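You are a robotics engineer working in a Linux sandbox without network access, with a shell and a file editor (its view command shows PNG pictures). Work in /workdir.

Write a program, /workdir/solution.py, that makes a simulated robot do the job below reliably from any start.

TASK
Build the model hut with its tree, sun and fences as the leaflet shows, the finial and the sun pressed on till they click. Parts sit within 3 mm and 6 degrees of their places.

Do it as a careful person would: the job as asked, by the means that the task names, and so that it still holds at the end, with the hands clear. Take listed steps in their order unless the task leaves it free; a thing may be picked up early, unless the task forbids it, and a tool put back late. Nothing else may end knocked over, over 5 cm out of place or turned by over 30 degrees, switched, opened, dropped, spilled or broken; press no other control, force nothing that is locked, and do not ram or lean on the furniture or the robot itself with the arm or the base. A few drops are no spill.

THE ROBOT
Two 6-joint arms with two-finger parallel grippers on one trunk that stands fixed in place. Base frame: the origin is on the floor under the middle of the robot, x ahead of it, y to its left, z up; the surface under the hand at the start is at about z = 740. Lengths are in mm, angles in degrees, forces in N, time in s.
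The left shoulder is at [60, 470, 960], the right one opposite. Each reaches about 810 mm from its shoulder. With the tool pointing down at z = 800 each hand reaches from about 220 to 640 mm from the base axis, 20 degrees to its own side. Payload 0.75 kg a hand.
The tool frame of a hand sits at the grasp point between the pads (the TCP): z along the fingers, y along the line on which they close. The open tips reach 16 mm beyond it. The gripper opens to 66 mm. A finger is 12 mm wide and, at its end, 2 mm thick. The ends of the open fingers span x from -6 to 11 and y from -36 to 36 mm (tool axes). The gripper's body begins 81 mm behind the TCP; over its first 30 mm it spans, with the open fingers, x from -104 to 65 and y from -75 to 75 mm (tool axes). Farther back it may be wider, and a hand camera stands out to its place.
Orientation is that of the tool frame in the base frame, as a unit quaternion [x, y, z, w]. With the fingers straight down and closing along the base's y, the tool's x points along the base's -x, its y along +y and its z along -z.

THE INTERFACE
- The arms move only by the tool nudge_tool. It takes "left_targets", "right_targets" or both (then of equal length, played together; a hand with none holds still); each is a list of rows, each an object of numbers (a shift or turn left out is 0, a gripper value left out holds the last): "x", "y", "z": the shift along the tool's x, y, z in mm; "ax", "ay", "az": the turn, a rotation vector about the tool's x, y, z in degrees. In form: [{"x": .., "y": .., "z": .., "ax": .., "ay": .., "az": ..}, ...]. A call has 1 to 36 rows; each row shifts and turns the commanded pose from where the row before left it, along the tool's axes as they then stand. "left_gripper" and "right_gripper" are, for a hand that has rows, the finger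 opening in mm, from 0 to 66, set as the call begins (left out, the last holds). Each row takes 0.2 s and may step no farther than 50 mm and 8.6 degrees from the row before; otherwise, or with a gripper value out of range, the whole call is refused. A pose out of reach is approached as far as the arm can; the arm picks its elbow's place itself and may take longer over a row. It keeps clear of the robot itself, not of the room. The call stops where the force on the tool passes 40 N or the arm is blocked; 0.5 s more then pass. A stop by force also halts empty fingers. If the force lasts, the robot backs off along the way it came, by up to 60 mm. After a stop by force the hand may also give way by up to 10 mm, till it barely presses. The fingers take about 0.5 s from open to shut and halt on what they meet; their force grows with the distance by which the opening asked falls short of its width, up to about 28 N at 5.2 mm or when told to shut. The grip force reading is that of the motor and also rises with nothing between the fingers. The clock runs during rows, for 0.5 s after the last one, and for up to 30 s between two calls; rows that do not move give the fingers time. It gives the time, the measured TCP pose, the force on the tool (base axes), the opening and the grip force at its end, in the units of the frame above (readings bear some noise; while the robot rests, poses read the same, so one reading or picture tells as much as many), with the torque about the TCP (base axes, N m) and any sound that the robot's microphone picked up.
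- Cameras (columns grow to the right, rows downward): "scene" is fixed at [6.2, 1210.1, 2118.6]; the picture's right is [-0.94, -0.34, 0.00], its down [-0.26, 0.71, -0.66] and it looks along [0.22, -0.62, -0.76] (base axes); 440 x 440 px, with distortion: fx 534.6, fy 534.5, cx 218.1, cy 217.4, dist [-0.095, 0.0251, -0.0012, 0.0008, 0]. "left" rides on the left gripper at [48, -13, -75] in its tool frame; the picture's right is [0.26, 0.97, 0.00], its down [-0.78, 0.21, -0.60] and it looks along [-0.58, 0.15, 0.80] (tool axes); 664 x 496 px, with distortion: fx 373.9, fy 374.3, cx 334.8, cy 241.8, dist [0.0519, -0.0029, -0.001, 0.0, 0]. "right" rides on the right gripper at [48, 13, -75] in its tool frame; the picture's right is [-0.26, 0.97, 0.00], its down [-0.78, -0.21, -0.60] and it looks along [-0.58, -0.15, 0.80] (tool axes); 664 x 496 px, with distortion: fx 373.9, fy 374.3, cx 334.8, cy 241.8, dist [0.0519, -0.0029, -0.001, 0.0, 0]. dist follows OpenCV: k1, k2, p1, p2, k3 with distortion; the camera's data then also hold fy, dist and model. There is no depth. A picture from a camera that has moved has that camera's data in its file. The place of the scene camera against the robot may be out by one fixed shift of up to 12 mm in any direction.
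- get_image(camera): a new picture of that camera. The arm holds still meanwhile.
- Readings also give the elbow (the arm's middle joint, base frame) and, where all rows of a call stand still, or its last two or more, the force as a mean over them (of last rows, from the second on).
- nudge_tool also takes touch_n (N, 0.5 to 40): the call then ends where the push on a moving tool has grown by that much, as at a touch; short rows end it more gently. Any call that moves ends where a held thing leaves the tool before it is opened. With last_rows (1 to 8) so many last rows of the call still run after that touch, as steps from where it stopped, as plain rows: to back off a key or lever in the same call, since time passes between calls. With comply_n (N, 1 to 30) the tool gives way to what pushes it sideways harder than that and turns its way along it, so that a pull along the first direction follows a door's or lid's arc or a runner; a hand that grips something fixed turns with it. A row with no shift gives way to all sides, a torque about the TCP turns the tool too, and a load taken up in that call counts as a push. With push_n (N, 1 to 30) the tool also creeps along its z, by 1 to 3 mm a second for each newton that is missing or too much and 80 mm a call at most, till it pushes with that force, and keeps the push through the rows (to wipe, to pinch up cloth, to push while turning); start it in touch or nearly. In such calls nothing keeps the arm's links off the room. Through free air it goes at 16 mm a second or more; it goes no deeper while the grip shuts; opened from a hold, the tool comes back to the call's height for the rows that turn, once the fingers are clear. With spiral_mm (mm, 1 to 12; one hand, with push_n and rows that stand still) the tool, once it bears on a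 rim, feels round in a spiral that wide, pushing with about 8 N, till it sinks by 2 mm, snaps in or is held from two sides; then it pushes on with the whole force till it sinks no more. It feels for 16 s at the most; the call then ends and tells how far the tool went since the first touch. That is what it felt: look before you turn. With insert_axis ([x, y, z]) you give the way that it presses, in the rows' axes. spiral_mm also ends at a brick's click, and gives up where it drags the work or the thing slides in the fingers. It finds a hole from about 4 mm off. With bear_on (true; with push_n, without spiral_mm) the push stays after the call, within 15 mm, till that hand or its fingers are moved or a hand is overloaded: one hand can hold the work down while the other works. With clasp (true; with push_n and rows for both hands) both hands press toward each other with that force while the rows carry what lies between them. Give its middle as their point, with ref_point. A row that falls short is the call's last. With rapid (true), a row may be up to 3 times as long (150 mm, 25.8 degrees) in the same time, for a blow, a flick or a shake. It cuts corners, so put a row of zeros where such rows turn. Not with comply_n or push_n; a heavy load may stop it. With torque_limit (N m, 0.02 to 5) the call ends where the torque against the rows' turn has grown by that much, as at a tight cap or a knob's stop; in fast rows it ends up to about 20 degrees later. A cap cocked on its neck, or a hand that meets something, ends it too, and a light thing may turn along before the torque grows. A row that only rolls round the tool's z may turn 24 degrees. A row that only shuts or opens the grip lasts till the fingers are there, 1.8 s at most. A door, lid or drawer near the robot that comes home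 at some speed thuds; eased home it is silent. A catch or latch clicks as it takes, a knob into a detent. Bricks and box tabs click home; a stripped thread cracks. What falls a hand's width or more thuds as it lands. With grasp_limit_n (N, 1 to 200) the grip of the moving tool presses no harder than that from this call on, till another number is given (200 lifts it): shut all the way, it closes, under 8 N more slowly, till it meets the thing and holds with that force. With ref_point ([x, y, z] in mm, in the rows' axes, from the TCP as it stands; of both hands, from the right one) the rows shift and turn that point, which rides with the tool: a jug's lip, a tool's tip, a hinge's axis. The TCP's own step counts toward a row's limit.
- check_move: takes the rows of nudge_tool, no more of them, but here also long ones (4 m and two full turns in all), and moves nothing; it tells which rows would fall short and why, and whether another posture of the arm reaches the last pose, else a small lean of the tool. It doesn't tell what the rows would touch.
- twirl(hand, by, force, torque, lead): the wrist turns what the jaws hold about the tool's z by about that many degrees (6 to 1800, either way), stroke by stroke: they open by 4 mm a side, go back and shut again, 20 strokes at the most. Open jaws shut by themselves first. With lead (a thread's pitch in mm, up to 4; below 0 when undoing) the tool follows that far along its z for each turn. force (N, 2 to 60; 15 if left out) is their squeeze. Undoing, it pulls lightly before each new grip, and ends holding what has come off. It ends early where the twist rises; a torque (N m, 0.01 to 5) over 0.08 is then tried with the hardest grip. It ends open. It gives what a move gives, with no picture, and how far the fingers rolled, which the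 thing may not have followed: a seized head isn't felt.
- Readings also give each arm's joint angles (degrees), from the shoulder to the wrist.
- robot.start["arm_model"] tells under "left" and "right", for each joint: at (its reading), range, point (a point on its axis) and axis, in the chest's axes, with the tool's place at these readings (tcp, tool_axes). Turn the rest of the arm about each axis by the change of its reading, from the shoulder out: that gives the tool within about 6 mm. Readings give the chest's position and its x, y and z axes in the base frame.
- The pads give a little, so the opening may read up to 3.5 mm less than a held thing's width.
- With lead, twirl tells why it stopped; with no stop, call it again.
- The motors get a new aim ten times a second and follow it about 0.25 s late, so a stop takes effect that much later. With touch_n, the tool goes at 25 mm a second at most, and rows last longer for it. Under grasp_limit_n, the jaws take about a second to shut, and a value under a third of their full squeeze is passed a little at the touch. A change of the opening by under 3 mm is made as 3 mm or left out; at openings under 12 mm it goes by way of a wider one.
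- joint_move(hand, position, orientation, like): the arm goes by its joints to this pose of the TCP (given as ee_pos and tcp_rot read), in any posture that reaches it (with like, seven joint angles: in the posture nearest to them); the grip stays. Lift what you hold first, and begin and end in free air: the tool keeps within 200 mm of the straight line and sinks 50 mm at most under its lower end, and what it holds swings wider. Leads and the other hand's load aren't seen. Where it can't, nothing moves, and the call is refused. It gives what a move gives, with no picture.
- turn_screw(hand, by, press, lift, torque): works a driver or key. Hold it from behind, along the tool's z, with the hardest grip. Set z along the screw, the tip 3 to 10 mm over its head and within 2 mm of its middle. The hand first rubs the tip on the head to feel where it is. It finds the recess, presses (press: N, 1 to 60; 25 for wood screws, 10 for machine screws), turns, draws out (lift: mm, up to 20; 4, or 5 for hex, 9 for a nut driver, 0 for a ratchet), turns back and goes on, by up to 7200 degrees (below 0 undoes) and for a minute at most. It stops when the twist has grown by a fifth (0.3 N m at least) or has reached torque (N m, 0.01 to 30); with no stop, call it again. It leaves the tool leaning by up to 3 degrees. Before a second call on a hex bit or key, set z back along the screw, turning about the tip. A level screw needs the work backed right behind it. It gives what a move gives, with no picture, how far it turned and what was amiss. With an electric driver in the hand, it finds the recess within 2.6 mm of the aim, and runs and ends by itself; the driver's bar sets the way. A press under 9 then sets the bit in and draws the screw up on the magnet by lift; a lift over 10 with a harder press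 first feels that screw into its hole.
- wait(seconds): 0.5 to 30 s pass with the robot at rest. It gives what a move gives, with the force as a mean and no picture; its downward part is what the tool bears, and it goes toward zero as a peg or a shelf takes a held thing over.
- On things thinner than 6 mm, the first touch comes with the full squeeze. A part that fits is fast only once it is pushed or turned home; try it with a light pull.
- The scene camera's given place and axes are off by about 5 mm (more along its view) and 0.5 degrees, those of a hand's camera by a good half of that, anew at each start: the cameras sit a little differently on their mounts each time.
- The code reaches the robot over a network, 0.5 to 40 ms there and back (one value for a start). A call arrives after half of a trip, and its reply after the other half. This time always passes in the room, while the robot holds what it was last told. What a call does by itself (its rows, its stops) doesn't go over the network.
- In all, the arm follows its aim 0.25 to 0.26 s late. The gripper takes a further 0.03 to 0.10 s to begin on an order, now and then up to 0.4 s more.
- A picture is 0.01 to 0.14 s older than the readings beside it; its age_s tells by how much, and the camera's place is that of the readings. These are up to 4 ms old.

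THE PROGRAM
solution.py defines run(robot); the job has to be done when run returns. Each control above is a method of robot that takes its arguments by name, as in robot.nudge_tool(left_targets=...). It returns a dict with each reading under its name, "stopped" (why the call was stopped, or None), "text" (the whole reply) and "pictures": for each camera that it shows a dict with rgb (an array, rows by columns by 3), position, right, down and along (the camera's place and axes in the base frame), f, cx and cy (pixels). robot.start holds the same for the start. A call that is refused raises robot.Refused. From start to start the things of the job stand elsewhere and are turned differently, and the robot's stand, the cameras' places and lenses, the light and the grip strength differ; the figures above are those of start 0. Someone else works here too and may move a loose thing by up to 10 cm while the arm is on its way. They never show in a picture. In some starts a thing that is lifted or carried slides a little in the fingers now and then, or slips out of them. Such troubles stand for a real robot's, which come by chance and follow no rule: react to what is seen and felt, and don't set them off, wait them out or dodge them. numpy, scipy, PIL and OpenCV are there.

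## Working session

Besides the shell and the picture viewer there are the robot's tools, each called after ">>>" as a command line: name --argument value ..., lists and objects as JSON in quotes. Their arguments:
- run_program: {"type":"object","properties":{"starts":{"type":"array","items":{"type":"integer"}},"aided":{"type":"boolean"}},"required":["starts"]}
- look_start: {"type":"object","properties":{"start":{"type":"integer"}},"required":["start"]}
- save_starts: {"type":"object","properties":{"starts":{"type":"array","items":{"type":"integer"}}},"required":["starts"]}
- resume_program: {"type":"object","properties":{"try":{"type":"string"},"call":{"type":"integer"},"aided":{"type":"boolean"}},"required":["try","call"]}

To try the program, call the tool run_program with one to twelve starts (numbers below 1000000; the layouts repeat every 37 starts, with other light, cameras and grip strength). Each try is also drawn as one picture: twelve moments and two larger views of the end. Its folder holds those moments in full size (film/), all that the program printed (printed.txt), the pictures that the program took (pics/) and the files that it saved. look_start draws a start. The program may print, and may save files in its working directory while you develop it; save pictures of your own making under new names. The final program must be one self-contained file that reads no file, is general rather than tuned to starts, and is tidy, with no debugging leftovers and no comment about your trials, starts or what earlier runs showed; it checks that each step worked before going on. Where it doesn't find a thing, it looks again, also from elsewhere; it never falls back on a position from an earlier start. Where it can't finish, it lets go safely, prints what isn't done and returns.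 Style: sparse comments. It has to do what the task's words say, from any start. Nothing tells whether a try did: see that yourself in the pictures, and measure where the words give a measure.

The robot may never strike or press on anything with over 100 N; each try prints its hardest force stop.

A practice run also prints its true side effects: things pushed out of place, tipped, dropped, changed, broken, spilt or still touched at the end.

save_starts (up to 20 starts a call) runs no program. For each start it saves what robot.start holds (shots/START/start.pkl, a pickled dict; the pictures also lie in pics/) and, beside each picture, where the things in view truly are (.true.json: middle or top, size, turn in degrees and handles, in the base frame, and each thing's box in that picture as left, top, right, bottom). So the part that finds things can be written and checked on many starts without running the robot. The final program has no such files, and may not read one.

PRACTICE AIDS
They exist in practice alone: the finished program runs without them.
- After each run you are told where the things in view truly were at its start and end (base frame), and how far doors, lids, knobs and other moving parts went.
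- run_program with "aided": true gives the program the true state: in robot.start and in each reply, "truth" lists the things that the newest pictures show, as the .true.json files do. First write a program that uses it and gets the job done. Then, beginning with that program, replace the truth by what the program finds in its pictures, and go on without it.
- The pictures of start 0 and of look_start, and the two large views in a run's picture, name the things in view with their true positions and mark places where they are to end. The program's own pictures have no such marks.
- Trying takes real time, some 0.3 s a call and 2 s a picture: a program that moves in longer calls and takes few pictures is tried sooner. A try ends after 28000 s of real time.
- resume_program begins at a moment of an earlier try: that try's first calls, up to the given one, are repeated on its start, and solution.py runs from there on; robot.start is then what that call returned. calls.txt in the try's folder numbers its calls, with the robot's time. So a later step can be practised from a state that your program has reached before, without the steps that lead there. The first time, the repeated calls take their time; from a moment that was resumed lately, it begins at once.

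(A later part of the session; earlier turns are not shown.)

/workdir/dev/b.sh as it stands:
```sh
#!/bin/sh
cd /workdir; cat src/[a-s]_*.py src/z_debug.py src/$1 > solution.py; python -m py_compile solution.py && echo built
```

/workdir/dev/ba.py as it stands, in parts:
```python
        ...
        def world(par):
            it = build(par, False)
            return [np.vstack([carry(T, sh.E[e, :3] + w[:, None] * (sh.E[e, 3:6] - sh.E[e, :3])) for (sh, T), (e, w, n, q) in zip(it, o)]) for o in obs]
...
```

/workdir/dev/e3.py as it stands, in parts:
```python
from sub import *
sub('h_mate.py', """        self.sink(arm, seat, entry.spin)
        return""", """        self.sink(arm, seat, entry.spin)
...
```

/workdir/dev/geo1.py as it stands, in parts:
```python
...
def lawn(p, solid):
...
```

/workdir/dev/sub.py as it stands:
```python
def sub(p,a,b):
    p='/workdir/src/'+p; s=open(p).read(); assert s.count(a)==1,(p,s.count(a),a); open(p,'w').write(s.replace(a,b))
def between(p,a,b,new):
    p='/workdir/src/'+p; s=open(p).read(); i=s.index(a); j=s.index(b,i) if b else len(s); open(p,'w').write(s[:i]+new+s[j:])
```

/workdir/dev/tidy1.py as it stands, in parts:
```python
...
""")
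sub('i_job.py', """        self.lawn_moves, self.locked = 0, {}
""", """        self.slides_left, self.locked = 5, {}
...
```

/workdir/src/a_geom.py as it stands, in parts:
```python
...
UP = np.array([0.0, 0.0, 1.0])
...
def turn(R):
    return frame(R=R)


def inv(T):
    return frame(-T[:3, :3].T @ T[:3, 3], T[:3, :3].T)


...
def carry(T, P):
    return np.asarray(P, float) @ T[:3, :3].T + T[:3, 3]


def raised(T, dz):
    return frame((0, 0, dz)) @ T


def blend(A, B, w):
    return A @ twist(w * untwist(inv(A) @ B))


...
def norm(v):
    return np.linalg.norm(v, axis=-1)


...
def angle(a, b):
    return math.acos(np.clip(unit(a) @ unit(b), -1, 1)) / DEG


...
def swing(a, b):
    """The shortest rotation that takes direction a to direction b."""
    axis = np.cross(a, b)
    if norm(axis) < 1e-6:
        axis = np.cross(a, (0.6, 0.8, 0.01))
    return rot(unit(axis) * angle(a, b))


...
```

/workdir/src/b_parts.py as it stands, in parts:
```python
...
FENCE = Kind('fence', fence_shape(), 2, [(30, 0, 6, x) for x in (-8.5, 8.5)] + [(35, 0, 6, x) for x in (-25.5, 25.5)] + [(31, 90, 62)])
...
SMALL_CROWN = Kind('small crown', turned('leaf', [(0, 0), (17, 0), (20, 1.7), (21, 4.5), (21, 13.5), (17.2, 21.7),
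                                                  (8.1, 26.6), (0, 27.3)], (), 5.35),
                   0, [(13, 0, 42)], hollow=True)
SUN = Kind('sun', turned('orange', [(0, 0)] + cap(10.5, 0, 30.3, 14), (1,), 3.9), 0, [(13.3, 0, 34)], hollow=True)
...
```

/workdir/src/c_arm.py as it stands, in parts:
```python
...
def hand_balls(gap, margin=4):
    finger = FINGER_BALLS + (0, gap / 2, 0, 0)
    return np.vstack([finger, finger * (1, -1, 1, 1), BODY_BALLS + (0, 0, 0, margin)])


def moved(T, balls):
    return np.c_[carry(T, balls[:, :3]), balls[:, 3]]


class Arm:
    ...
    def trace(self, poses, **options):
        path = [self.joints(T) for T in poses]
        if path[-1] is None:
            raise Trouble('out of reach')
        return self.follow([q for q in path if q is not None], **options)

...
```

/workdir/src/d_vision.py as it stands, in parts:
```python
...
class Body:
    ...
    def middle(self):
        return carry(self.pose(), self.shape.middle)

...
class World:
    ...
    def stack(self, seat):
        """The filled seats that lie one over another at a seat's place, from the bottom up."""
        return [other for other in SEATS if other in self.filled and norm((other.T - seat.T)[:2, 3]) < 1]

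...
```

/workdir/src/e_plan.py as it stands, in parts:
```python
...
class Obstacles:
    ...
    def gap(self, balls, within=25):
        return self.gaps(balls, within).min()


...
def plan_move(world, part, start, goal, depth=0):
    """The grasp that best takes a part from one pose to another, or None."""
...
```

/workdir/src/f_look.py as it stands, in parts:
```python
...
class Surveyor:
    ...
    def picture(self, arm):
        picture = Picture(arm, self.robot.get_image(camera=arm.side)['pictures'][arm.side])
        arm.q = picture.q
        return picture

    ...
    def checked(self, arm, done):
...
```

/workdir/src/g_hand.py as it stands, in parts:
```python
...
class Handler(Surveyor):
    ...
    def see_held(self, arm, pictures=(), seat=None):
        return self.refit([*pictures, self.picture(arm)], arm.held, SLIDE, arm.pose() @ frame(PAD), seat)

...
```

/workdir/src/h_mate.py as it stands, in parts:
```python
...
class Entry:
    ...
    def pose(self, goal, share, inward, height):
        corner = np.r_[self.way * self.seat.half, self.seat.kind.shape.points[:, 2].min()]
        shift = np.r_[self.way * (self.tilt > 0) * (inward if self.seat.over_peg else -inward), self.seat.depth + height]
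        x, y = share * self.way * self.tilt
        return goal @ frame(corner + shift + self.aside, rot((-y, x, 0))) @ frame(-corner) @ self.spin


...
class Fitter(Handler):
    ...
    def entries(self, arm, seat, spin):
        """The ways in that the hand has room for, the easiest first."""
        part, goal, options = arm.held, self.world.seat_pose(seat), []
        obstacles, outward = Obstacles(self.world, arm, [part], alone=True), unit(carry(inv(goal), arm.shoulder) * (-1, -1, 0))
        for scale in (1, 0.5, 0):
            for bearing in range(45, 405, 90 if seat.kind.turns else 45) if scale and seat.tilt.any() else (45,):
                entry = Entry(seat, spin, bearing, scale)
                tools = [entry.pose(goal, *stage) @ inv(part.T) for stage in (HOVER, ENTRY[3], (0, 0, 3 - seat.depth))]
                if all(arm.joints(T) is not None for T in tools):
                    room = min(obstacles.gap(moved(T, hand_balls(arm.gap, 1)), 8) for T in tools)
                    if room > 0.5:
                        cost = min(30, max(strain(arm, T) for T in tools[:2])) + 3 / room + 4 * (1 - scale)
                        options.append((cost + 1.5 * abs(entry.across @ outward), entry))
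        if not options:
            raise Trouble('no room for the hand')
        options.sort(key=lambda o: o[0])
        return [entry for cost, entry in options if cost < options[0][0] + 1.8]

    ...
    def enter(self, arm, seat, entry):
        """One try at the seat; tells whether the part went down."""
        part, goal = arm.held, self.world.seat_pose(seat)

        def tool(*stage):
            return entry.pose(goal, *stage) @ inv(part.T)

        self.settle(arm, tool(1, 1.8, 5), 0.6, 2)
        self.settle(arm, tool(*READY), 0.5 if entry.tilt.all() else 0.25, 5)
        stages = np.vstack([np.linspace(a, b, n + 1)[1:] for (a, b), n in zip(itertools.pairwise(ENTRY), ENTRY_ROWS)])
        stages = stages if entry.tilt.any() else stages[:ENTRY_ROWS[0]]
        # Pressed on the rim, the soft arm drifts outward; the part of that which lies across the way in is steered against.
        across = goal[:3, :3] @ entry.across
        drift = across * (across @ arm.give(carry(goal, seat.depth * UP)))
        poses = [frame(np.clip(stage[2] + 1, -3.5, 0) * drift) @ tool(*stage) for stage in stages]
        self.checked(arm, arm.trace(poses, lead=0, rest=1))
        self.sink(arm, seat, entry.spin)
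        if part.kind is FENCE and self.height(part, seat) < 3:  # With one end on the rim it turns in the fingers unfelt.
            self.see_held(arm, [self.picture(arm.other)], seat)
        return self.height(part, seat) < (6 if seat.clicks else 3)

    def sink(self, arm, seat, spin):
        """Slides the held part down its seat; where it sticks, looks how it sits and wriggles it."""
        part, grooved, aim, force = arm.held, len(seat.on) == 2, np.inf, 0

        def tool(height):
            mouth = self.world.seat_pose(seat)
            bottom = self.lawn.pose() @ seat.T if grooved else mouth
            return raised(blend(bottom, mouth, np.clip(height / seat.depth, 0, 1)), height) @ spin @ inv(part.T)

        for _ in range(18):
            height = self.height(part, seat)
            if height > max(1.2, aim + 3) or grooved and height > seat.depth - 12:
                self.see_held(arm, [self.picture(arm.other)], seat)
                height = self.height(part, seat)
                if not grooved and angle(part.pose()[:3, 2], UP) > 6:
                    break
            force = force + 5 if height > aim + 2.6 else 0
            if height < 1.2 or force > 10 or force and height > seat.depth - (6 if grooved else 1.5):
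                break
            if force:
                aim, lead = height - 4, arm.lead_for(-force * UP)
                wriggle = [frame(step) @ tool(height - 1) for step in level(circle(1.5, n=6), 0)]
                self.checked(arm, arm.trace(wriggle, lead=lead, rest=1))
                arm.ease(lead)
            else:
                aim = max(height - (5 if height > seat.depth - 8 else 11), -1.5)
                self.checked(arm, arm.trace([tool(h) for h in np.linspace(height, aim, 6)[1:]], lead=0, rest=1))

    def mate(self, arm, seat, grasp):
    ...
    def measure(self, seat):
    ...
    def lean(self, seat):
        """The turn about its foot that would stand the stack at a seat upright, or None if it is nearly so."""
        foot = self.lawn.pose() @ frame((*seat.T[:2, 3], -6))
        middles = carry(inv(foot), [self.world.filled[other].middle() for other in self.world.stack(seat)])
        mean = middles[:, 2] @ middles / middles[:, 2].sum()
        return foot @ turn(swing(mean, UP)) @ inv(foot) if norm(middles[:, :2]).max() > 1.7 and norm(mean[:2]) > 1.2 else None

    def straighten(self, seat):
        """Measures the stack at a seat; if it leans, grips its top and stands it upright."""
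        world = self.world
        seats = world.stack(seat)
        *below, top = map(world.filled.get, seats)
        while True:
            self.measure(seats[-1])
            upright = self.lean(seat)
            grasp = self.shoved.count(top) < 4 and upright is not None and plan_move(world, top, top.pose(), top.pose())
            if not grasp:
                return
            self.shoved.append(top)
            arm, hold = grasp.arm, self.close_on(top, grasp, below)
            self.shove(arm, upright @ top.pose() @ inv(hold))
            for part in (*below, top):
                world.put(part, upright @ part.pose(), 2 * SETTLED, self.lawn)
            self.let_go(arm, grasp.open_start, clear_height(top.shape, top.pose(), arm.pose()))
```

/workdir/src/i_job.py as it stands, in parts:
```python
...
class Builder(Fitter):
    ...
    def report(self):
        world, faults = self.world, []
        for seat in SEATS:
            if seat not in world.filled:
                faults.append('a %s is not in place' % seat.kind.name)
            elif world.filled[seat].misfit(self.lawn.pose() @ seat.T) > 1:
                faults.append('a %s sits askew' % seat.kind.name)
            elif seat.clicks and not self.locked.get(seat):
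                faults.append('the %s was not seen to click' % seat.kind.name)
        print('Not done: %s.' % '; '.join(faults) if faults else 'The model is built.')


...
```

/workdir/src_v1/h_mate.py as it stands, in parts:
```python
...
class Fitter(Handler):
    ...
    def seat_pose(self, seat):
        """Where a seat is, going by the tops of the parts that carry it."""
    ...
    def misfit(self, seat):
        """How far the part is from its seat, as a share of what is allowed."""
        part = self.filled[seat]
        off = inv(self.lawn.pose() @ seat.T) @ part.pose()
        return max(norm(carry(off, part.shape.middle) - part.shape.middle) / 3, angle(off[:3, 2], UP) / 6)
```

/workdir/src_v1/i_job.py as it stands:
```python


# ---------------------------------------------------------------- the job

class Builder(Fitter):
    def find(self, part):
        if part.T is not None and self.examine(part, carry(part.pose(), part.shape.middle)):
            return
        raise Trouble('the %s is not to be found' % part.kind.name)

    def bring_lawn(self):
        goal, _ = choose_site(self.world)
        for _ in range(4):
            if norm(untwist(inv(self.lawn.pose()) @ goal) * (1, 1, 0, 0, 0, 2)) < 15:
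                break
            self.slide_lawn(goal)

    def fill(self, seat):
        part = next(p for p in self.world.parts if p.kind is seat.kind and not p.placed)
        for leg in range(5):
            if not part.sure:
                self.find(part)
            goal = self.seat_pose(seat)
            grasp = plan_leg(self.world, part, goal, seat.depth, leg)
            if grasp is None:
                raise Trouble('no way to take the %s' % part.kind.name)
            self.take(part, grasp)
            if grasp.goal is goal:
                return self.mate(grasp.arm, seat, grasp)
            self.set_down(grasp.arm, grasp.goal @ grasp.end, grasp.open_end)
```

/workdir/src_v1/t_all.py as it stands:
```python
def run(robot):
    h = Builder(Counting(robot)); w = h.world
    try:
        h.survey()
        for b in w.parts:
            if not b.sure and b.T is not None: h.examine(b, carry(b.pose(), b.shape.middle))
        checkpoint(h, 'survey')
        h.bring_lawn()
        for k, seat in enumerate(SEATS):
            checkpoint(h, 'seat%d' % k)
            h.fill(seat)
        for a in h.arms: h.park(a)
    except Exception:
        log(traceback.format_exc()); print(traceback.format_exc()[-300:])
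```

```bash
cd /workdir; rm -rf src_bak_051; cp -r src src_bak_051; cd dev; cat > e_tmp.py <<'E'
from sub import *
sub('h_mate.py', """                    room = min(obstacles.gap(moved(T, hand_balls(arm.gap, 1)), 8) for T in tools)""",
 """                    room = min(obstacles.gap(moved(T, hand_balls(arm.gap, 1)), 12) for T in tools)""")
sub('h_mate.py', "+ 3 / room + 4 * (1 - scale)", "+ 7 / room + 4 * (1 - scale)")
sub('h_mate.py', """        self.sink(arm, seat, entry.spin)
        if part.kind is FENCE and self.height(part, seat) < 3:  # With one end on the rim it turns in the fingers unfelt.
""", """        if not self.sink(arm, seat, entry.spin):
            return False
        if part.kind is FENCE and self.height(part, seat) < 3:  # With one end on the rim it turns in the fingers unfelt.
""")
between('h_mate.py', '''    def sink(self, arm, seat, spin):''', '''            if force:
''', '''    def astray(self, part, seat):
        off = inv(self.world.seat_pose(seat)) @ part.pose()
        return norm(off[:2, 3]) > 3.5 or angle(off[:3, 2], UP) > 6

    def sink(self, arm, seat, spin):
        """Slides the held part down its seat; where it sticks, looks how it sits and wriggles it. False if it is astray."""
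        part, grooved, force = arm.held, len(seat.on) == 2, 0
        home = 1.2 + 2 * seat.clicks
        aim = seat.depth - 4 if seat.kind in (SUN, SMALL_CROWN) else np.inf

        def tool(height):
            mouth = self.world.seat_pose(seat)
            bottom = self.lawn.pose() @ seat.T if grooved else mouth
            return raised(blend(bottom, mouth, np.clip(height / seat.depth, 0, 1)), height) @ spin @ inv(part.T)

        for _ in range(18):
            height = self.height(part, seat)
            if height > max(home, aim + 3) or grooved and height > seat.depth - 12:
                self.see_held(arm, [self.picture(arm.other)], seat)
                height = self.height(part, seat)
                if not grooved and self.astray(part, seat):
                    return False
            force = force + 5 if height > aim + 2.6 else 0
            if height < home or force > 10 or force and height > seat.depth - (6 if grooved else 1.5):
                break
''')
sub('h_mate.py', """                aim = max(height - (5 if height > seat.depth - 8 else 11), -1.5)
                self.checked(arm, arm.trace([tool(h) for h in np.linspace(height, aim, 6)[1:]], lead=0, rest=1))
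""", """                aim = max(height - (5 if height > seat.depth - 8 else 11), home - 2.7)
                self.checked(arm, arm.trace([tool(h) for h in np.linspace(height, aim, 6)[1:]], lead=0, rest=1))
        return True
""")
sub('h_mate.py', """        middles = carry(inv(foot), [self.world.filled[other].middle() for other in self.world.stack(seat)])
        mean = middles[:, 2] @ middles / middles[:, 2].sum()
        return foot @ turn(swing(mean, UP)) @ inv(foot) if norm(middles[:, :2]).max() > 1.7 and norm(mean[:2]) > 1.2 else None
""", """        parts = [self.world.filled[other] for other in self.world.stack(seat)]
        middles = carry(inv(foot), [part.middle() for part in parts])
        mean = middles[:, 2] @ middles / middles[:, 2].sum()
        leans = norm(middles[:, :2]).max() > min(2.2, 1.7 + 0.2 * self.shoved.count(parts[-1])) and norm(mean[:2]) > 1.2
        return foot @ turn(swing(mean, UP)) @ inv(foot) if leans else None
""")
sub('h_mate.py', """        while True:
            self.measure(seats[-1])
            upright = self.lean(seat)
            grasp = self.shoved.count(top) < 4 and upright is not None and plan_move(world, top, top.pose(), top.pose())
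""", """        budget = min(8, self.shoved.count(top) + 3)
        while True:
            self.measure(seats[-1])
            upright = self.lean(seat)
            grasp = self.shoved.count(top) < budget and upright is not None and plan_move(world, top, top.pose(), top.pose())
""")
sub('i_job.py', "elif world.filled[seat].misfit(self.lawn.pose() @ seat.T) > 1:", "elif not seat.kind.turns and world.filled[seat].misfit(self.lawn.pose() @ seat.T) > 1:")
E
python e_tmp.py; sed -n '/def enter/,/def mate/p' ../src/h_mate.py; cat sub.py
```

```text
    def enter(self, arm, seat, entry):
        """One try at the seat; tells whether the part went down."""
        part, goal = arm.held, self.world.seat_pose(seat)

        def tool(*stage):
            return entry.pose(goal, *stage) @ inv(part.T)

        self.settle(arm, tool(1, 1.8, 5), 0.6, 2)
        self.settle(arm, tool(*READY), 0.5 if entry.tilt.all() else 0.25, 5)
        stages = np.vstack([np.linspace(a, b, n + 1)[1:] for (a, b), n in zip(itertools.pairwise(ENTRY), ENTRY_ROWS)])
        stages = stages if entry.tilt.any() else stages[:ENTRY_ROWS[0]]
        # Pressed on the rim, the soft arm drifts outward; the part of that which lies across the way in is steered against.
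        across = goal[:3, :3] @ entry.across
        drift = across * (across @ arm.give(carry(goal, seat.depth * UP)))
        poses = [frame(np.clip(stage[2] + 1, -3.5, 0) * drift) @ tool(*stage) for stage in stages]
        self.checked(arm, arm.trace(poses, lead=0, rest=1))
        if not self.sink(arm, seat, entry.spin):
            return False
        if part.kind is FENCE and self.height(part, seat) < 3:  # With one end on the rim it turns in the fingers unfelt.
            self.see_held(arm, [self.picture(arm.other)], seat)
        return self.height(part, seat) < (6 if seat.clicks else 3)

    def astray(self, part, seat):
        off = inv(self.world.seat_pose(seat)) @ part.pose()
        return norm(off[:2, 3]) > 3.5 or angle(off[:3, 2], UP) > 6

    def sink(self, arm, seat, spin):
        """Slides the held part down its seat; where it sticks, looks how it sits and wriggles it. False if it is astray."""
        part, grooved, force = arm.held, len(seat.on) == 2, 0
        home = 1.2 + 2 * seat.clicks
        aim = seat.depth - 4 if seat.kind in (SUN, SMALL_CROWN) else np.inf

        def tool(height):
            mouth = self.world.seat_pose(seat)
            bottom = self.lawn.pose() @ seat.T if grooved else mouth
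            return raised(blend(bottom, mouth, np.clip(height / seat.depth, 0, 1)), height) @ spin @ inv(part.T)

        for _ in range(18):
            height = self.height(part, seat)
            if height > max(home, aim + 3) or grooved and height > seat.depth - 12:
                self.see_held(arm, [self.picture(arm.other)], seat)
                height = self.height(part, seat)
                if not grooved and self.astray(part, seat):
                    return False
            force = force + 5 if height > aim + 2.6 else 0
            if height < home or force > 10 or force and height > seat.depth - (6 if grooved else 1.5):
                break
            if force:
                aim, lead = height - 4, arm.lead_for(-force * UP)
                wriggle = [frame(step) @ tool(height - 1) for step in level(circle(1.5, n=6), 0)]
                self.checked(arm, arm.trace(wriggle, lead=lead, rest=1))
                arm.ease(lead)
            else:
                aim = max(height - (5 if height > seat.depth - 8 else 11), home - 2.7)
                self.checked(arm, arm.trace([tool(h) for h in np.linspace(height, aim, 6)[1:]], lead=0, rest=1))
        return True

    def mate(self, arm, seat, grasp):
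def sub(p,a,b):
    p='/workdir/src/'+p; s=open(p).read(); assert s.count(a)==1,(p,s.count(a),a); open(p,'w').write(s.replace(a,b))
def between(p,a,b,new):
    p='/workdir/src/'+p; s=open(p).read(); i=s.index(a); j=s.index(b,i) if b else len(s); open(p,'w').write(s[:i]+new+s[j:])
```

```bash
cd /workdir; dev/b.sh t_all.py
```

```text
built
```

>>> run_program --starts '[129,130,131,132,133,134,135,136,137,138,139,140]'

```text
start 129: the program ran to its end; ended at 1691 s after 935 calls; force stops 0; side effects: none; picture: runs/052_start129/film.png
truly, at the start (base frame, mm): model lawn middle [448.0, 74.0, 753.0], turned -167.0 degrees; grooved corner post middle [339.0, 477.0, 789.0], turned -83.0 degrees; grooved corner post middle [345.0, 422.0, 789.0], turned -83.0 degrees; grooved corner post middle [352.0, 366.0, 789.0], turned -83.0 degrees; grooved corner post middle [358.0, 310.0, 789.0], turned -83.0 degrees; door wall middle [479.0, 464.0, 783.0], turned -83.0 degrees; window wall middle [492.0, 355.0, 783.0], turned -83.0 degrees; plain wall middle [554.0, 473.0, 783.0], turned -83.0 degrees; plain wall middle [567.0, 364.0, 783.0], turned -83.0 degrees; picket fence middle [408.0, 456.0, 770.0], turned -83.0 degrees; picket fence middle [420.0, 347.0, 770.0], turned -83.0 degrees; large roof tier middle [530.0, -184.0, 772.0], turned -97.0 degrees; medium roof tier middle [378.0, -159.0, 776.0], turned -97.0 degrees; small roof tier middle [328.0, -326.0, 775.0], turned -94.0 degrees; tree trunk middle [432.0, -320.0, 801.0], turned -97.0 degrees; large tree crown middle [491.0, -315.0, 769.0], turned -97.0 degrees
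truly, at the end (base frame, mm): model lawn middle [415.0, 134.0, 753.0], turned -167.0 degrees; grooved corner post middle [390.0, 153.0, 795.0], turned -77.0 degrees; grooved corner post middle [472.0, 172.0, 795.0], turned -167.0 degrees; door wall middle [431.0, 162.0, 801.0], turned 14.0 degrees; picket fence middle [473.0, 229.0, 778.0], turned 13.0 degrees; picket fence middle [363.0, 203.0, 778.0], turned 13.0 degrees; large roof tier middle [440.0, 121.0, 850.0], turned -3.0 degrees; medium roof tier middle [440.0, 120.0, 875.0], turned 44.0 degrees; small roof tier middle [440.0, 121.0, 897.0], turned 36.0 degrees; tree trunk middle [319.0, 70.0, 809.0], turned -46.0 degrees; large tree crown middle [320.0, 70.0, 839.0], turned -46.0 degrees; small tree crown middle [319.0, 70.0, 863.0], turned 126.0 degrees; sun pole middle [556.0, 93.0, 829.0], turned 150.0 degrees; roof finial middle [440.0, 121.0, 912.0], turned 58.0 degrees; wooden sun middle [556.0, 93.0, 909.0], turned -59.0 degrees; hut wall board middle [455.0, 406.0, 749.0], turned -84.0 degrees
Looking again: out of reach.
The model is built.

start 130: the program ran to its end; ended at 1616 s after 875 calls; force stops 0; side effects: none; picture: runs/052_start130/film.png
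truly, at the start (base frame, mm): model lawn middle [465.0, -17.0, 753.0], turned -6.0 degrees; grooved corner post middle [357.0, 470.0, 789.0], turned -92.0 degrees; grooved corner post middle [355.0, 414.0, 789.0], turned -92.0 degrees; grooved corner post middle [353.0, 358.0, 789.0], turned -92.0 degrees; grooved corner post middle [351.0, 302.0, 789.0], turned -92.0 degrees; door wall middle [493.0, 436.0, 783.0], turned -92.0 degrees; window wall middle [490.0, 326.0, 783.0], turned -92.0 degrees; plain wall middle [568.0, 434.0, 783.0], turned -92.0 degrees; plain wall middle [565.0, 324.0, 783.0], turned -92.0 degrees; picket fence middle [422.0, 439.0, 770.0], turned -92.0 degrees; picket fence middle [418.0, 329.0, 770.0], turned -92.0 degrees; large roof tier middle [534.0, -249.0, 772.0], turned -90.0 degrees; medium roof tier middle [380.0, -241.0, 776.0], turned -90.0 degrees; small roof tier middle [339.0, -433.0, 772.0], turned -6.0 degrees; tree trunk middle [452.0, -395.0, 801.0], turned -90.0 degrees; large tree crown middle [510.0, -383.0, 769.0], turned -90.0 degrees
truly, at the end (base frame, mm): model lawn middle [426.0, 34.0, 753.0], turned -4.0 degrees; grooved corner post middle [361.0, 14.0, 795.0], turned -4.0 degrees; grooved corner post middle [367.0, 98.0, 795.0], turned -94.0 degrees; plain wall middle [364.0, 56.0, 801.0], turned -95.0 degrees; picket fence middle [343.0, -41.0, 778.0], turned -4.0 degrees; picket fence middle [455.0, -48.0, 778.0], turned -4.0 degrees; large roof tier middle [407.0, 53.0, 850.0], turned -65.0 degrees; medium roof tier middle [407.0, 53.0, 875.0], turned -125.0 degrees; small roof tier middle [407.0, 53.0, 897.0], turned 170.0 degrees; tree trunk middle [537.0, 65.0, 809.0], turned -63.0 degrees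; large tree crown middle [537.0, 65.0, 839.0], turned -64.0 degrees; small tree crown middle [537.0, 65.0, 863.0], turned 57.0 degrees; sun pole middle [304.0, 115.0, 829.0], turned -139.0 degrees; roof finial middle [407.0, 53.0, 912.0], turned 11.0 degrees; wooden sun middle [304.0, 115.0, 909.0], turned -44.0 degrees; hut wall board middle [461.0, 382.0, 749.0], turned -92.0 degrees
The model is built.

start 131: the program ran to its end; ended at 1804 s after 1000 calls; force stops 0; side effects: none; picture: runs/052_start131/film.png
truly, at the start (base frame, mm): model lawn middle [489.0, 29.0, 753.0], turned -93.0 degrees; grooved corner post middle [346.0, 443.0, 789.0], turned -88.0 degrees; grooved corner post middle [348.0, 387.0, 789.0], turned -88.0 degrees; grooved corner post middle [351.0, 331.0, 789.0], turned -88.0 degrees; grooved corner post middle [353.0, 275.0, 789.0], turned -88.0 degrees; door wall middle [485.0, 419.0, 783.0], turned -88.0 degrees; window wall middle [489.0, 309.0, 783.0], turned -88.0 degrees; plain wall middle [560.0, 422.0, 783.0], turned -88.0 degrees; plain wall middle [564.0, 312.0, 783.0], turned -88.0 degrees; picket fence middle [413.0, 416.0, 770.0], turned -88.0 degrees; picket fence middle [417.0, 306.0, 770.0], turned -88.0 degrees; large roof tier middle [551.0, -263.0, 772.0], turned -97.0 degrees; medium roof tier middle [399.0, -236.0, 776.0], turned -97.0 degrees; small roof tier middle [330.0, -394.0, 775.0], turned -93.0 degrees; tree trunk middle [452.0, -398.0, 801.0], turned -97.0 degrees; large tree crown middle [511.0, -393.0, 769.0], turned -97.0 degrees
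truly, at the end (base frame, mm): model lawn middle [467.0, 50.0, 753.0], turned -99.0 degrees; grooved corner post middle [440.0, 34.0, 795.0], turned -10.0 degrees; grooved corner post middle [454.0, 117.0, 795.0], turned -99.0 degrees; grooved corner post middle [537.0, 103.0, 795.0], turned 171.0 degrees; door wall middle [447.0, 75.0, 801.0], turned -100.0 degrees; window wall middle [481.0, 27.0, 801.0], turned 171.0 degrees; plain wall middle [495.0, 110.0, 801.0], turned -10.0 degrees; picket fence middle [401.0, 140.0, 778.0], turned -99.0 degrees; picket fence middle [383.0, 29.0, 778.0], turned 81.0 degrees; large roof tier middle [489.0, 68.0, 850.0], turned 5.0 degrees; medium roof tier middle [489.0, 68.0, 875.0], turned 35.0 degrees; small roof tier middle [489.0, 69.0, 897.0], turned 46.0 degrees; tree trunk middle [489.0, -63.0, 809.0], turned -68.0 degrees; large tree crown middle [489.0, -64.0, 839.0], turned -69.0 degrees; small tree crown middle [489.0, -63.0, 863.0], turned -106.0 degrees; sun pole middle [559.0, 164.0, 829.0], turned -127.0 degrees
Looking again: no room for the hand.
The model is built.

start 132: the program ran to its end; ended at 1979 s after 1055 calls; force stops 0; side effects: none; picture: runs/052_start132/film.png
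truly, at the start (base frame, mm): model lawn middle [458.0, 103.0, 753.0], turned 10.0 degrees; grooved corner post middle [343.0, 494.0, 789.0], turned -91.0 degrees; grooved corner post middle [342.0, 438.0, 789.0], turned -91.0 degrees; grooved corner post middle [341.0, 382.0, 789.0], turned -91.0 degrees; grooved corner post middle [340.0, 326.0, 789.0], turned -91.0 degrees; door wall middle [481.0, 462.0, 783.0], turned -91.0 degrees; window wall middle [478.0, 352.0, 783.0], turned -91.0 degrees; plain wall middle [556.0, 460.0, 783.0], turned -91.0 degrees; plain wall middle [553.0, 350.0, 783.0], turned -91.0 degrees; picket fence middle [409.0, 464.0, 770.0], turned -91.0 degrees; picket fence middle [406.0, 354.0, 770.0], turned -91.0 degrees; large roof tier middle [543.0, -136.0, 772.0], turned -91.0 degrees; medium roof tier middle [389.0, -126.0, 776.0], turned -91.0 degrees; small roof tier middle [347.0, -299.0, 775.0], turned -162.0 degrees; tree trunk middle [459.0, -281.0, 801.0], turned -91.0 degrees; large tree crown middle [517.0, -269.0, 769.0], turned -91.0 degrees
truly, at the end (base frame, mm): model lawn middle [418.0, 57.0, 753.0], turned 4.0 degrees; grooved corner post middle [356.0, 28.0, 795.0], turned 4.0 degrees; grooved corner post middle [434.0, 118.0, 795.0], turned -176.0 degrees; grooved corner post middle [350.0, 112.0, 795.0], turned -86.0 degrees; plain wall middle [353.0, 71.0, 801.0], turned -86.0 degrees; plain wall middle [392.0, 115.0, 801.0], turned -177.0 degrees; picket fence middle [346.0, -29.0, 778.0], turned 4.0 degrees; large roof tier middle [395.0, 73.0, 850.0], turned -71.0 degrees; medium roof tier middle [396.0, 73.0, 875.0], turned -101.0 degrees; small roof tier middle [396.0, 73.0, 897.0], turned 126.0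 degrees; tree trunk middle [522.0, 105.0, 809.0], turned -54.0 degrees; large tree crown middle [522.0, 105.0, 839.0], turned -85.0 degrees; small tree crown middle [523.0, 105.0, 863.0], turned 51.0 degrees; sun pole middle [285.0, 120.0, 829.0], turned -148.0 degrees; roof finial middle [396.0, 73.0, 912.0], turned 49.0 degrees; wooden sun middle [285.0, 120.0, 909.0], turned -112.0 degrees
The model is built.

start 133: the program ran to its end; ended at 1755 s after 944 calls; force stops 0; side effects: none; picture: runs/052_start133/film.png
truly, at the start (base frame, mm): model lawn middle [496.0, 139.0, 753.0], turned -97.0 degrees; grooved corner post middle [352.0, 529.0, 789.0], turned -90.0 degrees; grooved corner post middle [352.0, 473.0, 789.0], turned -90.0 degrees; grooved corner post middle [352.0, 417.0, 789.0], turned -90.0 degrees; grooved corner post middle [352.0, 361.0, 789.0], turned -90.0 degrees; door wall middle [490.0, 500.0, 783.0], turned -90.0 degrees; window wall middle [490.0, 390.0, 783.0], turned -90.0 degrees; plain wall middle [565.0, 500.0, 783.0], turned -90.0 degrees; plain wall middle [565.0, 390.0, 783.0], turned -90.0 degrees; picket fence middle [418.0, 500.0, 770.0], turned -90.0 degrees; picket fence middle [418.0, 390.0, 770.0], turned -90.0 degrees; large roof tier middle [547.0, -135.0, 772.0], turned -92.0 degrees; medium roof tier middle [393.0, -123.0, 776.0], turned -92.0 degrees; small roof tier middle [376.0, -271.0, 775.0], turned 81.0 degrees; tree trunk middle [460.0, -279.0, 801.0], turned -92.0 degrees; large tree crown middle [519.0, -268.0, 769.0], turned -92.0 degrees
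truly, at the end (base frame, mm): model lawn middle [448.0, 122.0, 753.0], turned -96.0 degrees; grooved corner post middle [421.0, 105.0, 795.0], turned -6.0 degrees; grooved corner post middle [430.0, 188.0, 795.0], turned -96.0 degrees; grooved corner post middle [505.0, 95.0, 795.0], turned 84.0 degrees; grooved corner post middle [514.0, 179.0, 795.0], turned 175.0 degrees; door wall middle [426.0, 147.0, 801.0], turned -96.0 degrees; window wall middle [463.0, 100.0, 801.0], turned 174.0 degrees; plain wall middle [472.0, 183.0, 801.0], turned -7.0 degrees; picket fence middle [376.0, 208.0, 778.0], turned 84.0 degrees; picket fence middle [365.0, 96.0, 778.0], turned -96.0 degrees; large roof tier middle [469.0, 141.0, 850.0], turned -126.0 degrees; medium roof tier middle [468.0, 141.0, 875.0], turned -97.0 degrees; small roof tier middle [468.0, 141.0, 897.0], turned -151.0 degrees; tree trunk middle [476.0, 11.0, 809.0], turned -112.0 degrees; large tree crown middle [476.0, 11.0, 839.0], turned -95.0 degrees; small tree crown middle [476.0, 11.0, 863.0], turned -48.0 degrees
Looking again: the lawn is not where it was.
The model is built.

start 134: the program ran to its end; ended at 1741 s after 957 calls; force stops 0; side effects: none; picture: runs/052_start134/film.png
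truly, at the start (base frame, mm): model lawn middle [399.0, 65.0, 753.0], turned -92.0 degrees; grooved corner post middle [312.0, 481.0, 789.0], turned -97.0 degrees; grooved corner post middle [306.0, 426.0, 789.0], turned -97.0 degrees; grooved corner post middle [299.0, 370.0, 789.0], turned -97.0 degrees; grooved corner post middle [293.0, 315.0, 789.0], turned -97.0 degrees; door wall middle [446.0, 436.0, 783.0], turned -97.0 degrees; window wall middle [433.0, 327.0, 783.0], turned -97.0 degrees; plain wall middle [520.0, 428.0, 783.0], turned -97.0 degrees; plain wall middle [508.0, 318.0, 783.0], turned -97.0 degrees; picket fence middle [374.0, 445.0, 770.0], turned -97.0 degrees; picket fence middle [362.0, 336.0, 770.0], turned -97.0 degrees; large roof tier middle [496.0, -185.0, 772.0], turned -88.0 degrees; medium roof tier middle [342.0, -183.0, 776.0], turned -88.0 degrees; small roof tier middle [323.0, -339.0, 775.0], turned 55.0 degrees; tree trunk middle [420.0, -334.0, 801.0], turned -88.0 degrees; large tree crown middle [477.0, -320.0, 769.0], turned -88.0 degrees
truly, at the end (base frame, mm): model lawn middle [320.0, 64.0, 753.0], turned -89.0 degrees; grooved corner post middle [294.0, 128.0, 795.0], turned -89.0 degrees; grooved corner post middle [379.0, 130.0, 795.0], turned -179.0 degrees; plain wall middle [338.0, 129.0, 801.0], turned 1.0 degrees; picket fence middle [239.0, 140.0, 778.0], turned -89.0 degrees; picket fence middle [241.0, 28.0, 778.0], turned 91.0 degrees; large roof tier middle [340.0, 87.0, 851.0], turned -90.0 degrees; medium roof tier middle [340.0, 88.0, 876.0], turned -14.0 degrees; small roof tier middle [339.0, 88.0, 898.0], turned -38.0 degrees; tree trunk middle [363.0, -43.0, 809.0], turned -16.0 degrees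; large tree crown middle [363.0, -43.0, 839.0], turned -44.0 degrees; small tree crown middle [363.0, -42.0, 863.0], turned -74.0 degrees; sun pole middle [390.0, 194.0, 829.0], turned -122.0 degrees; roof finial middle [339.0, 88.0, 912.0], turned 15.0 degrees; wooden sun middle [390.0, 194.0, 909.0], turned -141.0 degrees; hut wall board middle [410.0, 385.0, 749.0], turned -97.0 degrees
The model is built.

start 135: the program ran to its end; ended at 1574 s after 880 calls; force stops 1, the hardest at 40 N; side effects: none; picture: runs/052_start135/film.png
truly, at the start (base frame, mm): model lawn middle [509.0, 74.0, 753.0], turned -148.0 degrees; grooved corner post middle [397.0, 508.0, 789.0], turned -95.0 degrees; grooved corner post middle [392.0, 452.0, 789.0], turned -95.0 degrees; grooved corner post middle [388.0, 397.0, 789.0], turned -95.0 degrees; grooved corner post middle [384.0, 341.0, 789.0], turned -95.0 degrees; door wall middle [532.0, 468.0, 783.0], turned -95.0 degrees; window wall middle [523.0, 359.0, 783.0], turned -95.0 degrees; plain wall middle [607.0, 462.0, 783.0], turned -95.0 degrees; plain wall middle [598.0, 353.0, 783.0], turned -95.0 degrees; picket fence middle [460.0, 474.0, 770.0], turned -95.0 degrees; picket fence middle [452.0, 364.0, 770.0], turned -95.0 degrees; large roof tier middle [594.0, -189.0, 772.0], turned -90.0 degrees; medium roof tier middle [440.0, -182.0, 776.0], turned -90.0 degrees; small roof tier middle [422.0, -310.0, 775.0], turned -90.0 degrees; tree trunk middle [513.0, -335.0, 801.0], turned -90.0 degrees; large tree crown middle [571.0, -323.0, 769.0], turned -90.0 degrees
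truly, at the end (base frame, mm): model lawn middle [435.0, 103.0, 753.0], turned -105.0 degrees; grooved corner post middle [406.0, 89.0, 795.0], turned -15.0 degrees; grooved corner post middle [428.0, 171.0, 795.0], turned -105.0 degrees; grooved corner post middle [509.0, 150.0, 795.0], turned 165.0 degrees; door wall middle [417.0, 130.0, 801.0], turned -105.0 degrees; window wall middle [447.0, 79.0, 801.0], turned 166.0 degrees; plain wall middle [468.0, 161.0, 801.0], turned -15.0 degrees; picket fence middle [377.0, 198.0, 778.0], turned 76.0 degrees; picket fence middle [349.0, 89.0, 778.0], turned -104.0 degrees; large roof tier middle [458.0, 119.0, 851.0], turned -105.0 degrees; medium roof tier middle [458.0, 119.0, 876.0], turned -150.0 degrees; small roof tier middle [458.0, 120.0, 898.0], turned 74.0 degrees; tree trunk middle [446.0, -12.0, 809.0], turned -57.0 degrees; large tree crown middle [446.0, -12.0, 839.0], turned -59.0 degrees; small tree crown middle [446.0, -12.0, 863.0], turned 127.0 degrees; sun pole middle [537.0, 209.0, 829.0], turned -120.0 degrees
The model is built.

start 136: the program ran to its end; ended at 2060 s after 1121 calls; force stops 0; side effects: none; picture: runs/052_start136/film.png
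truly, at the start (base frame, mm): model lawn middle [450.0, 51.0, 753.0], turned 160.0 degrees; grooved corner post middle [351.0, 446.0, 789.0], turned -93.0 degrees; grooved corner post middle [348.0, 390.0, 789.0], turned -93.0 degrees; grooved corner post middle [345.0, 334.0, 789.0], turned -93.0 degrees; grooved corner post middle [342.0, 278.0, 789.0], turned -93.0 degrees; door wall middle [487.0, 410.0, 783.0], turned -93.0 degrees; window wall middle [481.0, 300.0, 783.0], turned -93.0 degrees; plain wall middle [562.0, 406.0, 783.0], turned -93.0 degrees; plain wall middle [556.0, 296.0, 783.0], turned -93.0 degrees; picket fence middle [415.0, 414.0, 770.0], turned -93.0 degrees; picket fence middle [409.0, 304.0, 770.0], turned -93.0 degrees; large roof tier middle [536.0, -248.0, 772.0], turned -92.0 degrees; medium roof tier middle [382.0, -235.0, 776.0], turned -92.0 degrees; small roof tier middle [326.0, -411.0, 775.0], turned 179.0 degrees; tree trunk middle [449.0, -391.0, 801.0], turned -92.0 degrees; large tree crown middle [507.0, -381.0, 769.0], turned -92.0 degrees
truly, at the end (base frame, mm): model lawn middle [419.0, 93.0, 753.0], turned 173.0 degrees; grooved corner post middle [402.0, 120.0, 795.0], turned -97.0 degrees; grooved corner post middle [391.0, 36.0, 795.0], turned -7.0 degrees; window wall middle [397.0, 78.0, 801.0], turned 83.0 degrees; picket fence middle [507.0, 163.0, 778.0], turned 173.0 degrees; picket fence middle [395.0, 176.0, 778.0], turned -7.0 degrees; large roof tier middle [438.0, 73.0, 851.0], turned -154.0 degrees; medium roof tier middle [439.0, 73.0, 876.0], turned 177.0 degrees; small roof tier middle [439.0, 74.0, 898.0], turned -20.0 degrees; tree trunk middle [307.0, 67.0, 809.0], turned -35.0 degrees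; large tree crown middle [307.0, 67.0, 839.0], turned -36.0 degrees; small tree crown middle [307.0, 67.0, 863.0], turned 35.0 degrees; sun pole middle [538.0, 6.0, 829.0], turned -98.0 degrees; roof finial middle [439.0, 74.0, 912.0], turned 50.0 degrees; wooden sun middle [538.0, 6.0, 909.0], turned 93.0 degrees; hut wall board middle [454.0, 357.0, 749.0], turned -93.0 degrees
Looking again: the finial is not where it was.
Looking again: no room for the hand.
The model is built.

start 137: the program ran to its end; ended at 1926 s after 1084 calls; force stops 0; side effects: none; picture: runs/052_start137/film.png
truly, at the start (base frame, mm): model lawn middle [463.0, 160.0, 753.0], turned -12.0 degrees; grooved corner post middle [331.0, 616.0, 789.0], turned -88.0 degrees; grooved corner post middle [333.0, 560.0, 789.0], turned -88.0 degrees; grooved corner post middle [335.0, 505.0, 789.0], turned -88.0 degrees; grooved corner post middle [337.0, 449.0, 789.0], turned -88.0 degrees; door wall middle [470.0, 593.0, 783.0], turned -88.0 degrees; window wall middle [474.0, 483.0, 783.0], turned -88.0 degrees; plain wall middle [545.0, 596.0, 783.0], turned -88.0 degrees; plain wall middle [549.0, 486.0, 783.0], turned -88.0 degrees; picket fence middle [398.0, 590.0, 770.0], turned -88.0 degrees; picket fence middle [402.0, 480.0, 770.0], turned -88.0 degrees; large roof tier middle [536.0, -76.0, 772.0], turned -91.0 degrees; medium roof tier middle [383.0, -66.0, 776.0], turned -91.0 degrees; small roof tier middle [363.0, -194.0, 775.0], turned -91.0 degrees; tree trunk middle [453.0, -221.0, 801.0], turned -91.0 degrees; large tree crown middle [511.0, -209.0, 769.0], turned -91.0 degrees
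truly, at the end (base frame, mm): model lawn middle [433.0, 200.0, 753.0], turned -12.0 degrees; grooved corner post middle [448.0, 172.0, 795.0], turned 78.0 degrees; grooved corner post middle [365.0, 190.0, 795.0], turned -12.0 degrees; grooved corner post middle [383.0, 272.0, 795.0], turned -102.0 degrees; door wall middle [407.0, 181.0, 801.0], turned -12.0 degrees; window wall middle [457.0, 214.0, 801.0], turned 78.0 degrees; plain wall middle [374.0, 231.0, 801.0], turned -103.0 degrees; picket fence middle [340.0, 139.0, 778.0], turned 168.0 degrees; picket fence middle [449.0, 115.0, 778.0], turned 168.0 degrees; large roof tier middle [415.0, 222.0, 850.0], turned 33.0 degrees; medium roof tier middle [415.0, 222.0, 875.0], turned -56.0 degrees; small roof tier middle [415.0, 222.0, 897.0], turned -57.0 degrees; small tree crown middle [547.0, 217.0, 863.0], turned -81.0 degrees; sun pole middle [323.0, 297.0, 829.0], turned -147.0 degrees; roof finial middle [415.0, 222.0, 912.0], turned 62.0 degrees; wooden sun middle [323.0, 297.0, 909.0], turned -84.0 degrees
Looking again: the small crown is not where it was.
The model is built.

start 138: the program ran to its end; ended at 1682 s after 927 calls; force stops 0; side effects: none; picture: runs/052_start138/film.png
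truly, at the start (base frame, mm): model lawn middle [451.0, 94.0, 753.0], turned 6.0 degrees; grooved corner post middle [345.0, 529.0, 789.0], turned -94.0 degrees; grooved corner post middle [341.0, 474.0, 789.0], turned -94.0 degrees; grooved corner post middle [337.0, 418.0, 789.0], turned -94.0 degrees; grooved corner post middle [333.0, 362.0, 789.0], turned -94.0 degrees; door wall middle [480.0, 491.0, 783.0], turned -94.0 degrees; window wall middle [473.0, 381.0, 783.0], turned -94.0 degrees; plain wall middle [555.0, 486.0, 783.0], turned -94.0 degrees; plain wall middle [548.0, 376.0, 783.0], turned -94.0 degrees; picket fence middle [408.0, 496.0, 770.0], turned -94.0 degrees; picket fence middle [401.0, 386.0, 770.0], turned -94.0 degrees; large roof tier middle [542.0, -158.0, 772.0], turned -92.0 degrees; medium roof tier middle [388.0, -145.0, 776.0], turned -92.0 degrees; small roof tier middle [366.0, -272.0, 775.0], turned -92.0 degrees; tree trunk middle [455.0, -301.0, 801.0], turned -92.0 degrees; large tree crown middle [516.0, -317.0, 769.0], turned 85.0 degrees
truly, at the end (base frame, mm): model lawn middle [409.0, 176.0, 753.0], turned 5.0 degrees; grooved corner post middle [432.0, 154.0, 795.0], turned 95.0 degrees; grooved corner post middle [348.0, 146.0, 795.0], turned 5.0 degrees; grooved corner post middle [424.0, 237.0, 795.0], turned -175.0 degrees; grooved corner post middle [341.0, 230.0, 795.0], turned -85.0 degrees; plain wall middle [344.0, 188.0, 801.0], turned -85.0 degrees; plain wall middle [383.0, 234.0, 801.0], turned -175.0 degrees; picket fence middle [339.0, 89.0, 778.0], turned -175.0 degrees; picket fence middle [451.0, 99.0, 778.0], turned 5.0 degrees; large roof tier middle [386.0, 192.0, 850.0], turned -11.0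 degrees; medium roof tier middle [387.0, 192.0, 875.0], turned 35.0 degrees; small roof tier middle [387.0, 193.0, 897.0], turned 50.0 degrees; large tree crown middle [513.0, 225.0, 839.0], turned 164.0 degrees; small tree crown middle [513.0, 225.0, 863.0], turned 18.0 degrees; sun pole middle [275.0, 236.0, 829.0], turned 4.0 degrees; roof finial middle [387.0, 193.0, 912.0], turned 50.0 degrees
The model is built.

start 139: the program ran to its end; ended at 1711 s after 964 calls; force stops 0; side effects: none; picture: runs/052_start139/film.png
truly, at the start (base frame, mm): model lawn middle [521.0, 129.0, 753.0], turned -91.0 degrees; grooved corner post middle [350.0, 579.0, 789.0], turned -89.0 degrees; grooved corner post middle [351.0, 523.0, 789.0], turned -89.0 degrees; grooved corner post middle [351.0, 467.0, 789.0], turned -89.0 degrees; grooved corner post middle [352.0, 411.0, 789.0], turned -89.0 degrees; door wall middle [488.0, 552.0, 783.0], turned -89.0 degrees; window wall middle [490.0, 442.0, 783.0], turned -89.0 degrees; plain wall middle [563.0, 553.0, 783.0], turned -89.0 degrees; plain wall middle [565.0, 443.0, 783.0], turned -89.0 degrees; picket fence middle [416.0, 551.0, 770.0], turned -89.0 degrees; picket fence middle [418.0, 441.0, 770.0], turned -89.0 degrees; large roof tier middle [534.0, -130.0, 772.0], turned -93.0 degrees; medium roof tier middle [381.0, -115.0, 776.0], turned -93.0 degrees; small roof tier middle [357.0, -242.0, 775.0], turned -93.0 degrees; tree trunk middle [446.0, -272.0, 801.0], turned -93.0 degrees; large tree crown middle [509.0, -275.0, 769.0], turned -8.0 degrees
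truly, at the end (base frame, mm): model lawn middle [368.0, 128.0, 753.0], turned -91.0 degrees; grooved corner post middle [344.0, 108.0, 795.0], turned -1.0 degrees; grooved corner post middle [345.0, 192.0, 795.0], turned -91.0 degrees; grooved corner post middle [428.0, 107.0, 795.0], turned 89.0 degrees; grooved corner post middle [430.0, 191.0, 795.0], turned 179.0 degrees; window wall middle [386.0, 107.0, 801.0], turned 179.0 degrees; plain wall middle [388.0, 191.0, 801.0], turned -1.0 degrees; picket fence middle [290.0, 208.0, 778.0], turned 89.0 degrees; picket fence middle [288.0, 95.0, 778.0], turned -91.0 degrees; large roof tier middle [388.0, 150.0, 850.0], turned -117.0 degrees; medium roof tier middle [388.0, 150.0, 875.0], turned 176.0 degrees; small roof tier middle [387.0, 149.0, 897.0], turned 29.0 degrees; small tree crown middle [406.0, 20.0, 863.0], turned -174.0 degrees; sun pole middle [443.0, 255.0, 829.0], turned -121.0 degrees; roof finial middle [387.0, 149.0, 912.0], turned 44.0 degrees; wooden sun middle [443.0, 255.0, 909.0], turned 90.0 degrees
Looking again: no room for the hand.
The model is built.

start 140: the program ran to its end; ended at 1751 s after 959 calls; force stops 0; side effects: none; picture: runs/052_start140/film.png
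truly, at the start (base frame, mm): model lawn middle [459.0, 95.0, 753.0], turned -163.0 degrees; grooved corner post middle [364.0, 546.0, 789.0], turned -97.0 degrees; grooved corner post middle [357.0, 491.0, 789.0], turned -97.0 degrees; grooved corner post middle [349.0, 435.0, 789.0], turned -97.0 degrees; grooved corner post middle [342.0, 380.0, 789.0], turned -97.0 degrees; door wall middle [497.0, 500.0, 783.0], turned -97.0 degrees; window wall middle [483.0, 391.0, 783.0], turned -97.0 degrees; plain wall middle [571.0, 490.0, 783.0], turned -97.0 degrees; plain wall middle [557.0, 381.0, 783.0], turned -97.0 degrees; picket fence middle [426.0, 509.0, 770.0], turned -97.0 degrees; picket fence middle [411.0, 400.0, 770.0], turned -97.0 degrees; large roof tier middle [530.0, -153.0, 772.0], turned -88.0 degrees; medium roof tier middle [376.0, -151.0, 776.0], turned -88.0 degrees; small roof tier middle [363.0, -280.0, 775.0], turned -88.0 degrees; tree trunk middle [454.0, -302.0, 801.0], turned -88.0 degrees; large tree crown middle [511.0, -288.0, 769.0], turned -88.0 degrees
truly, at the end (base frame, mm): model lawn middle [429.0, 136.0, 753.0], turned -162.0 degrees; grooved corner post middle [402.0, 153.0, 795.0], turned -72.0 degrees; grooved corner post middle [482.0, 179.0, 795.0], turned -162.0 degrees; grooved corner post middle [428.0, 73.0, 795.0], turned 18.0 degrees; grooved corner post middle [508.0, 99.0, 795.0], turned 108.0 degrees; door wall middle [443.0, 166.0, 801.0], turned 18.0 degrees; window wall middle [415.0, 113.0, 801.0], turned 108.0 degrees; plain wall middle [468.0, 86.0, 801.0], turned -162.0 degrees; picket fence middle [479.0, 237.0, 778.0], turned 18.0 degrees; picket fence middle [371.0, 202.0, 778.0], turned 18.0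 degrees; large roof tier middle [457.0, 126.0, 850.0], turned -103.0 degrees; medium roof tier middle [456.0, 126.0, 875.0], turned -158.0 degrees; small roof tier middle [456.0, 126.0, 897.0], turned 32.0 degrees; tree trunk middle [338.0, 65.0, 809.0], turned -57.0 degrees; large tree crown middle [339.0, 65.0, 839.0], turned -88.0 degrees; small tree crown middle [339.0, 65.0, 863.0], turned -169.0 degrees
Looking again: the medium roof is not where it was.
The model is built.
```

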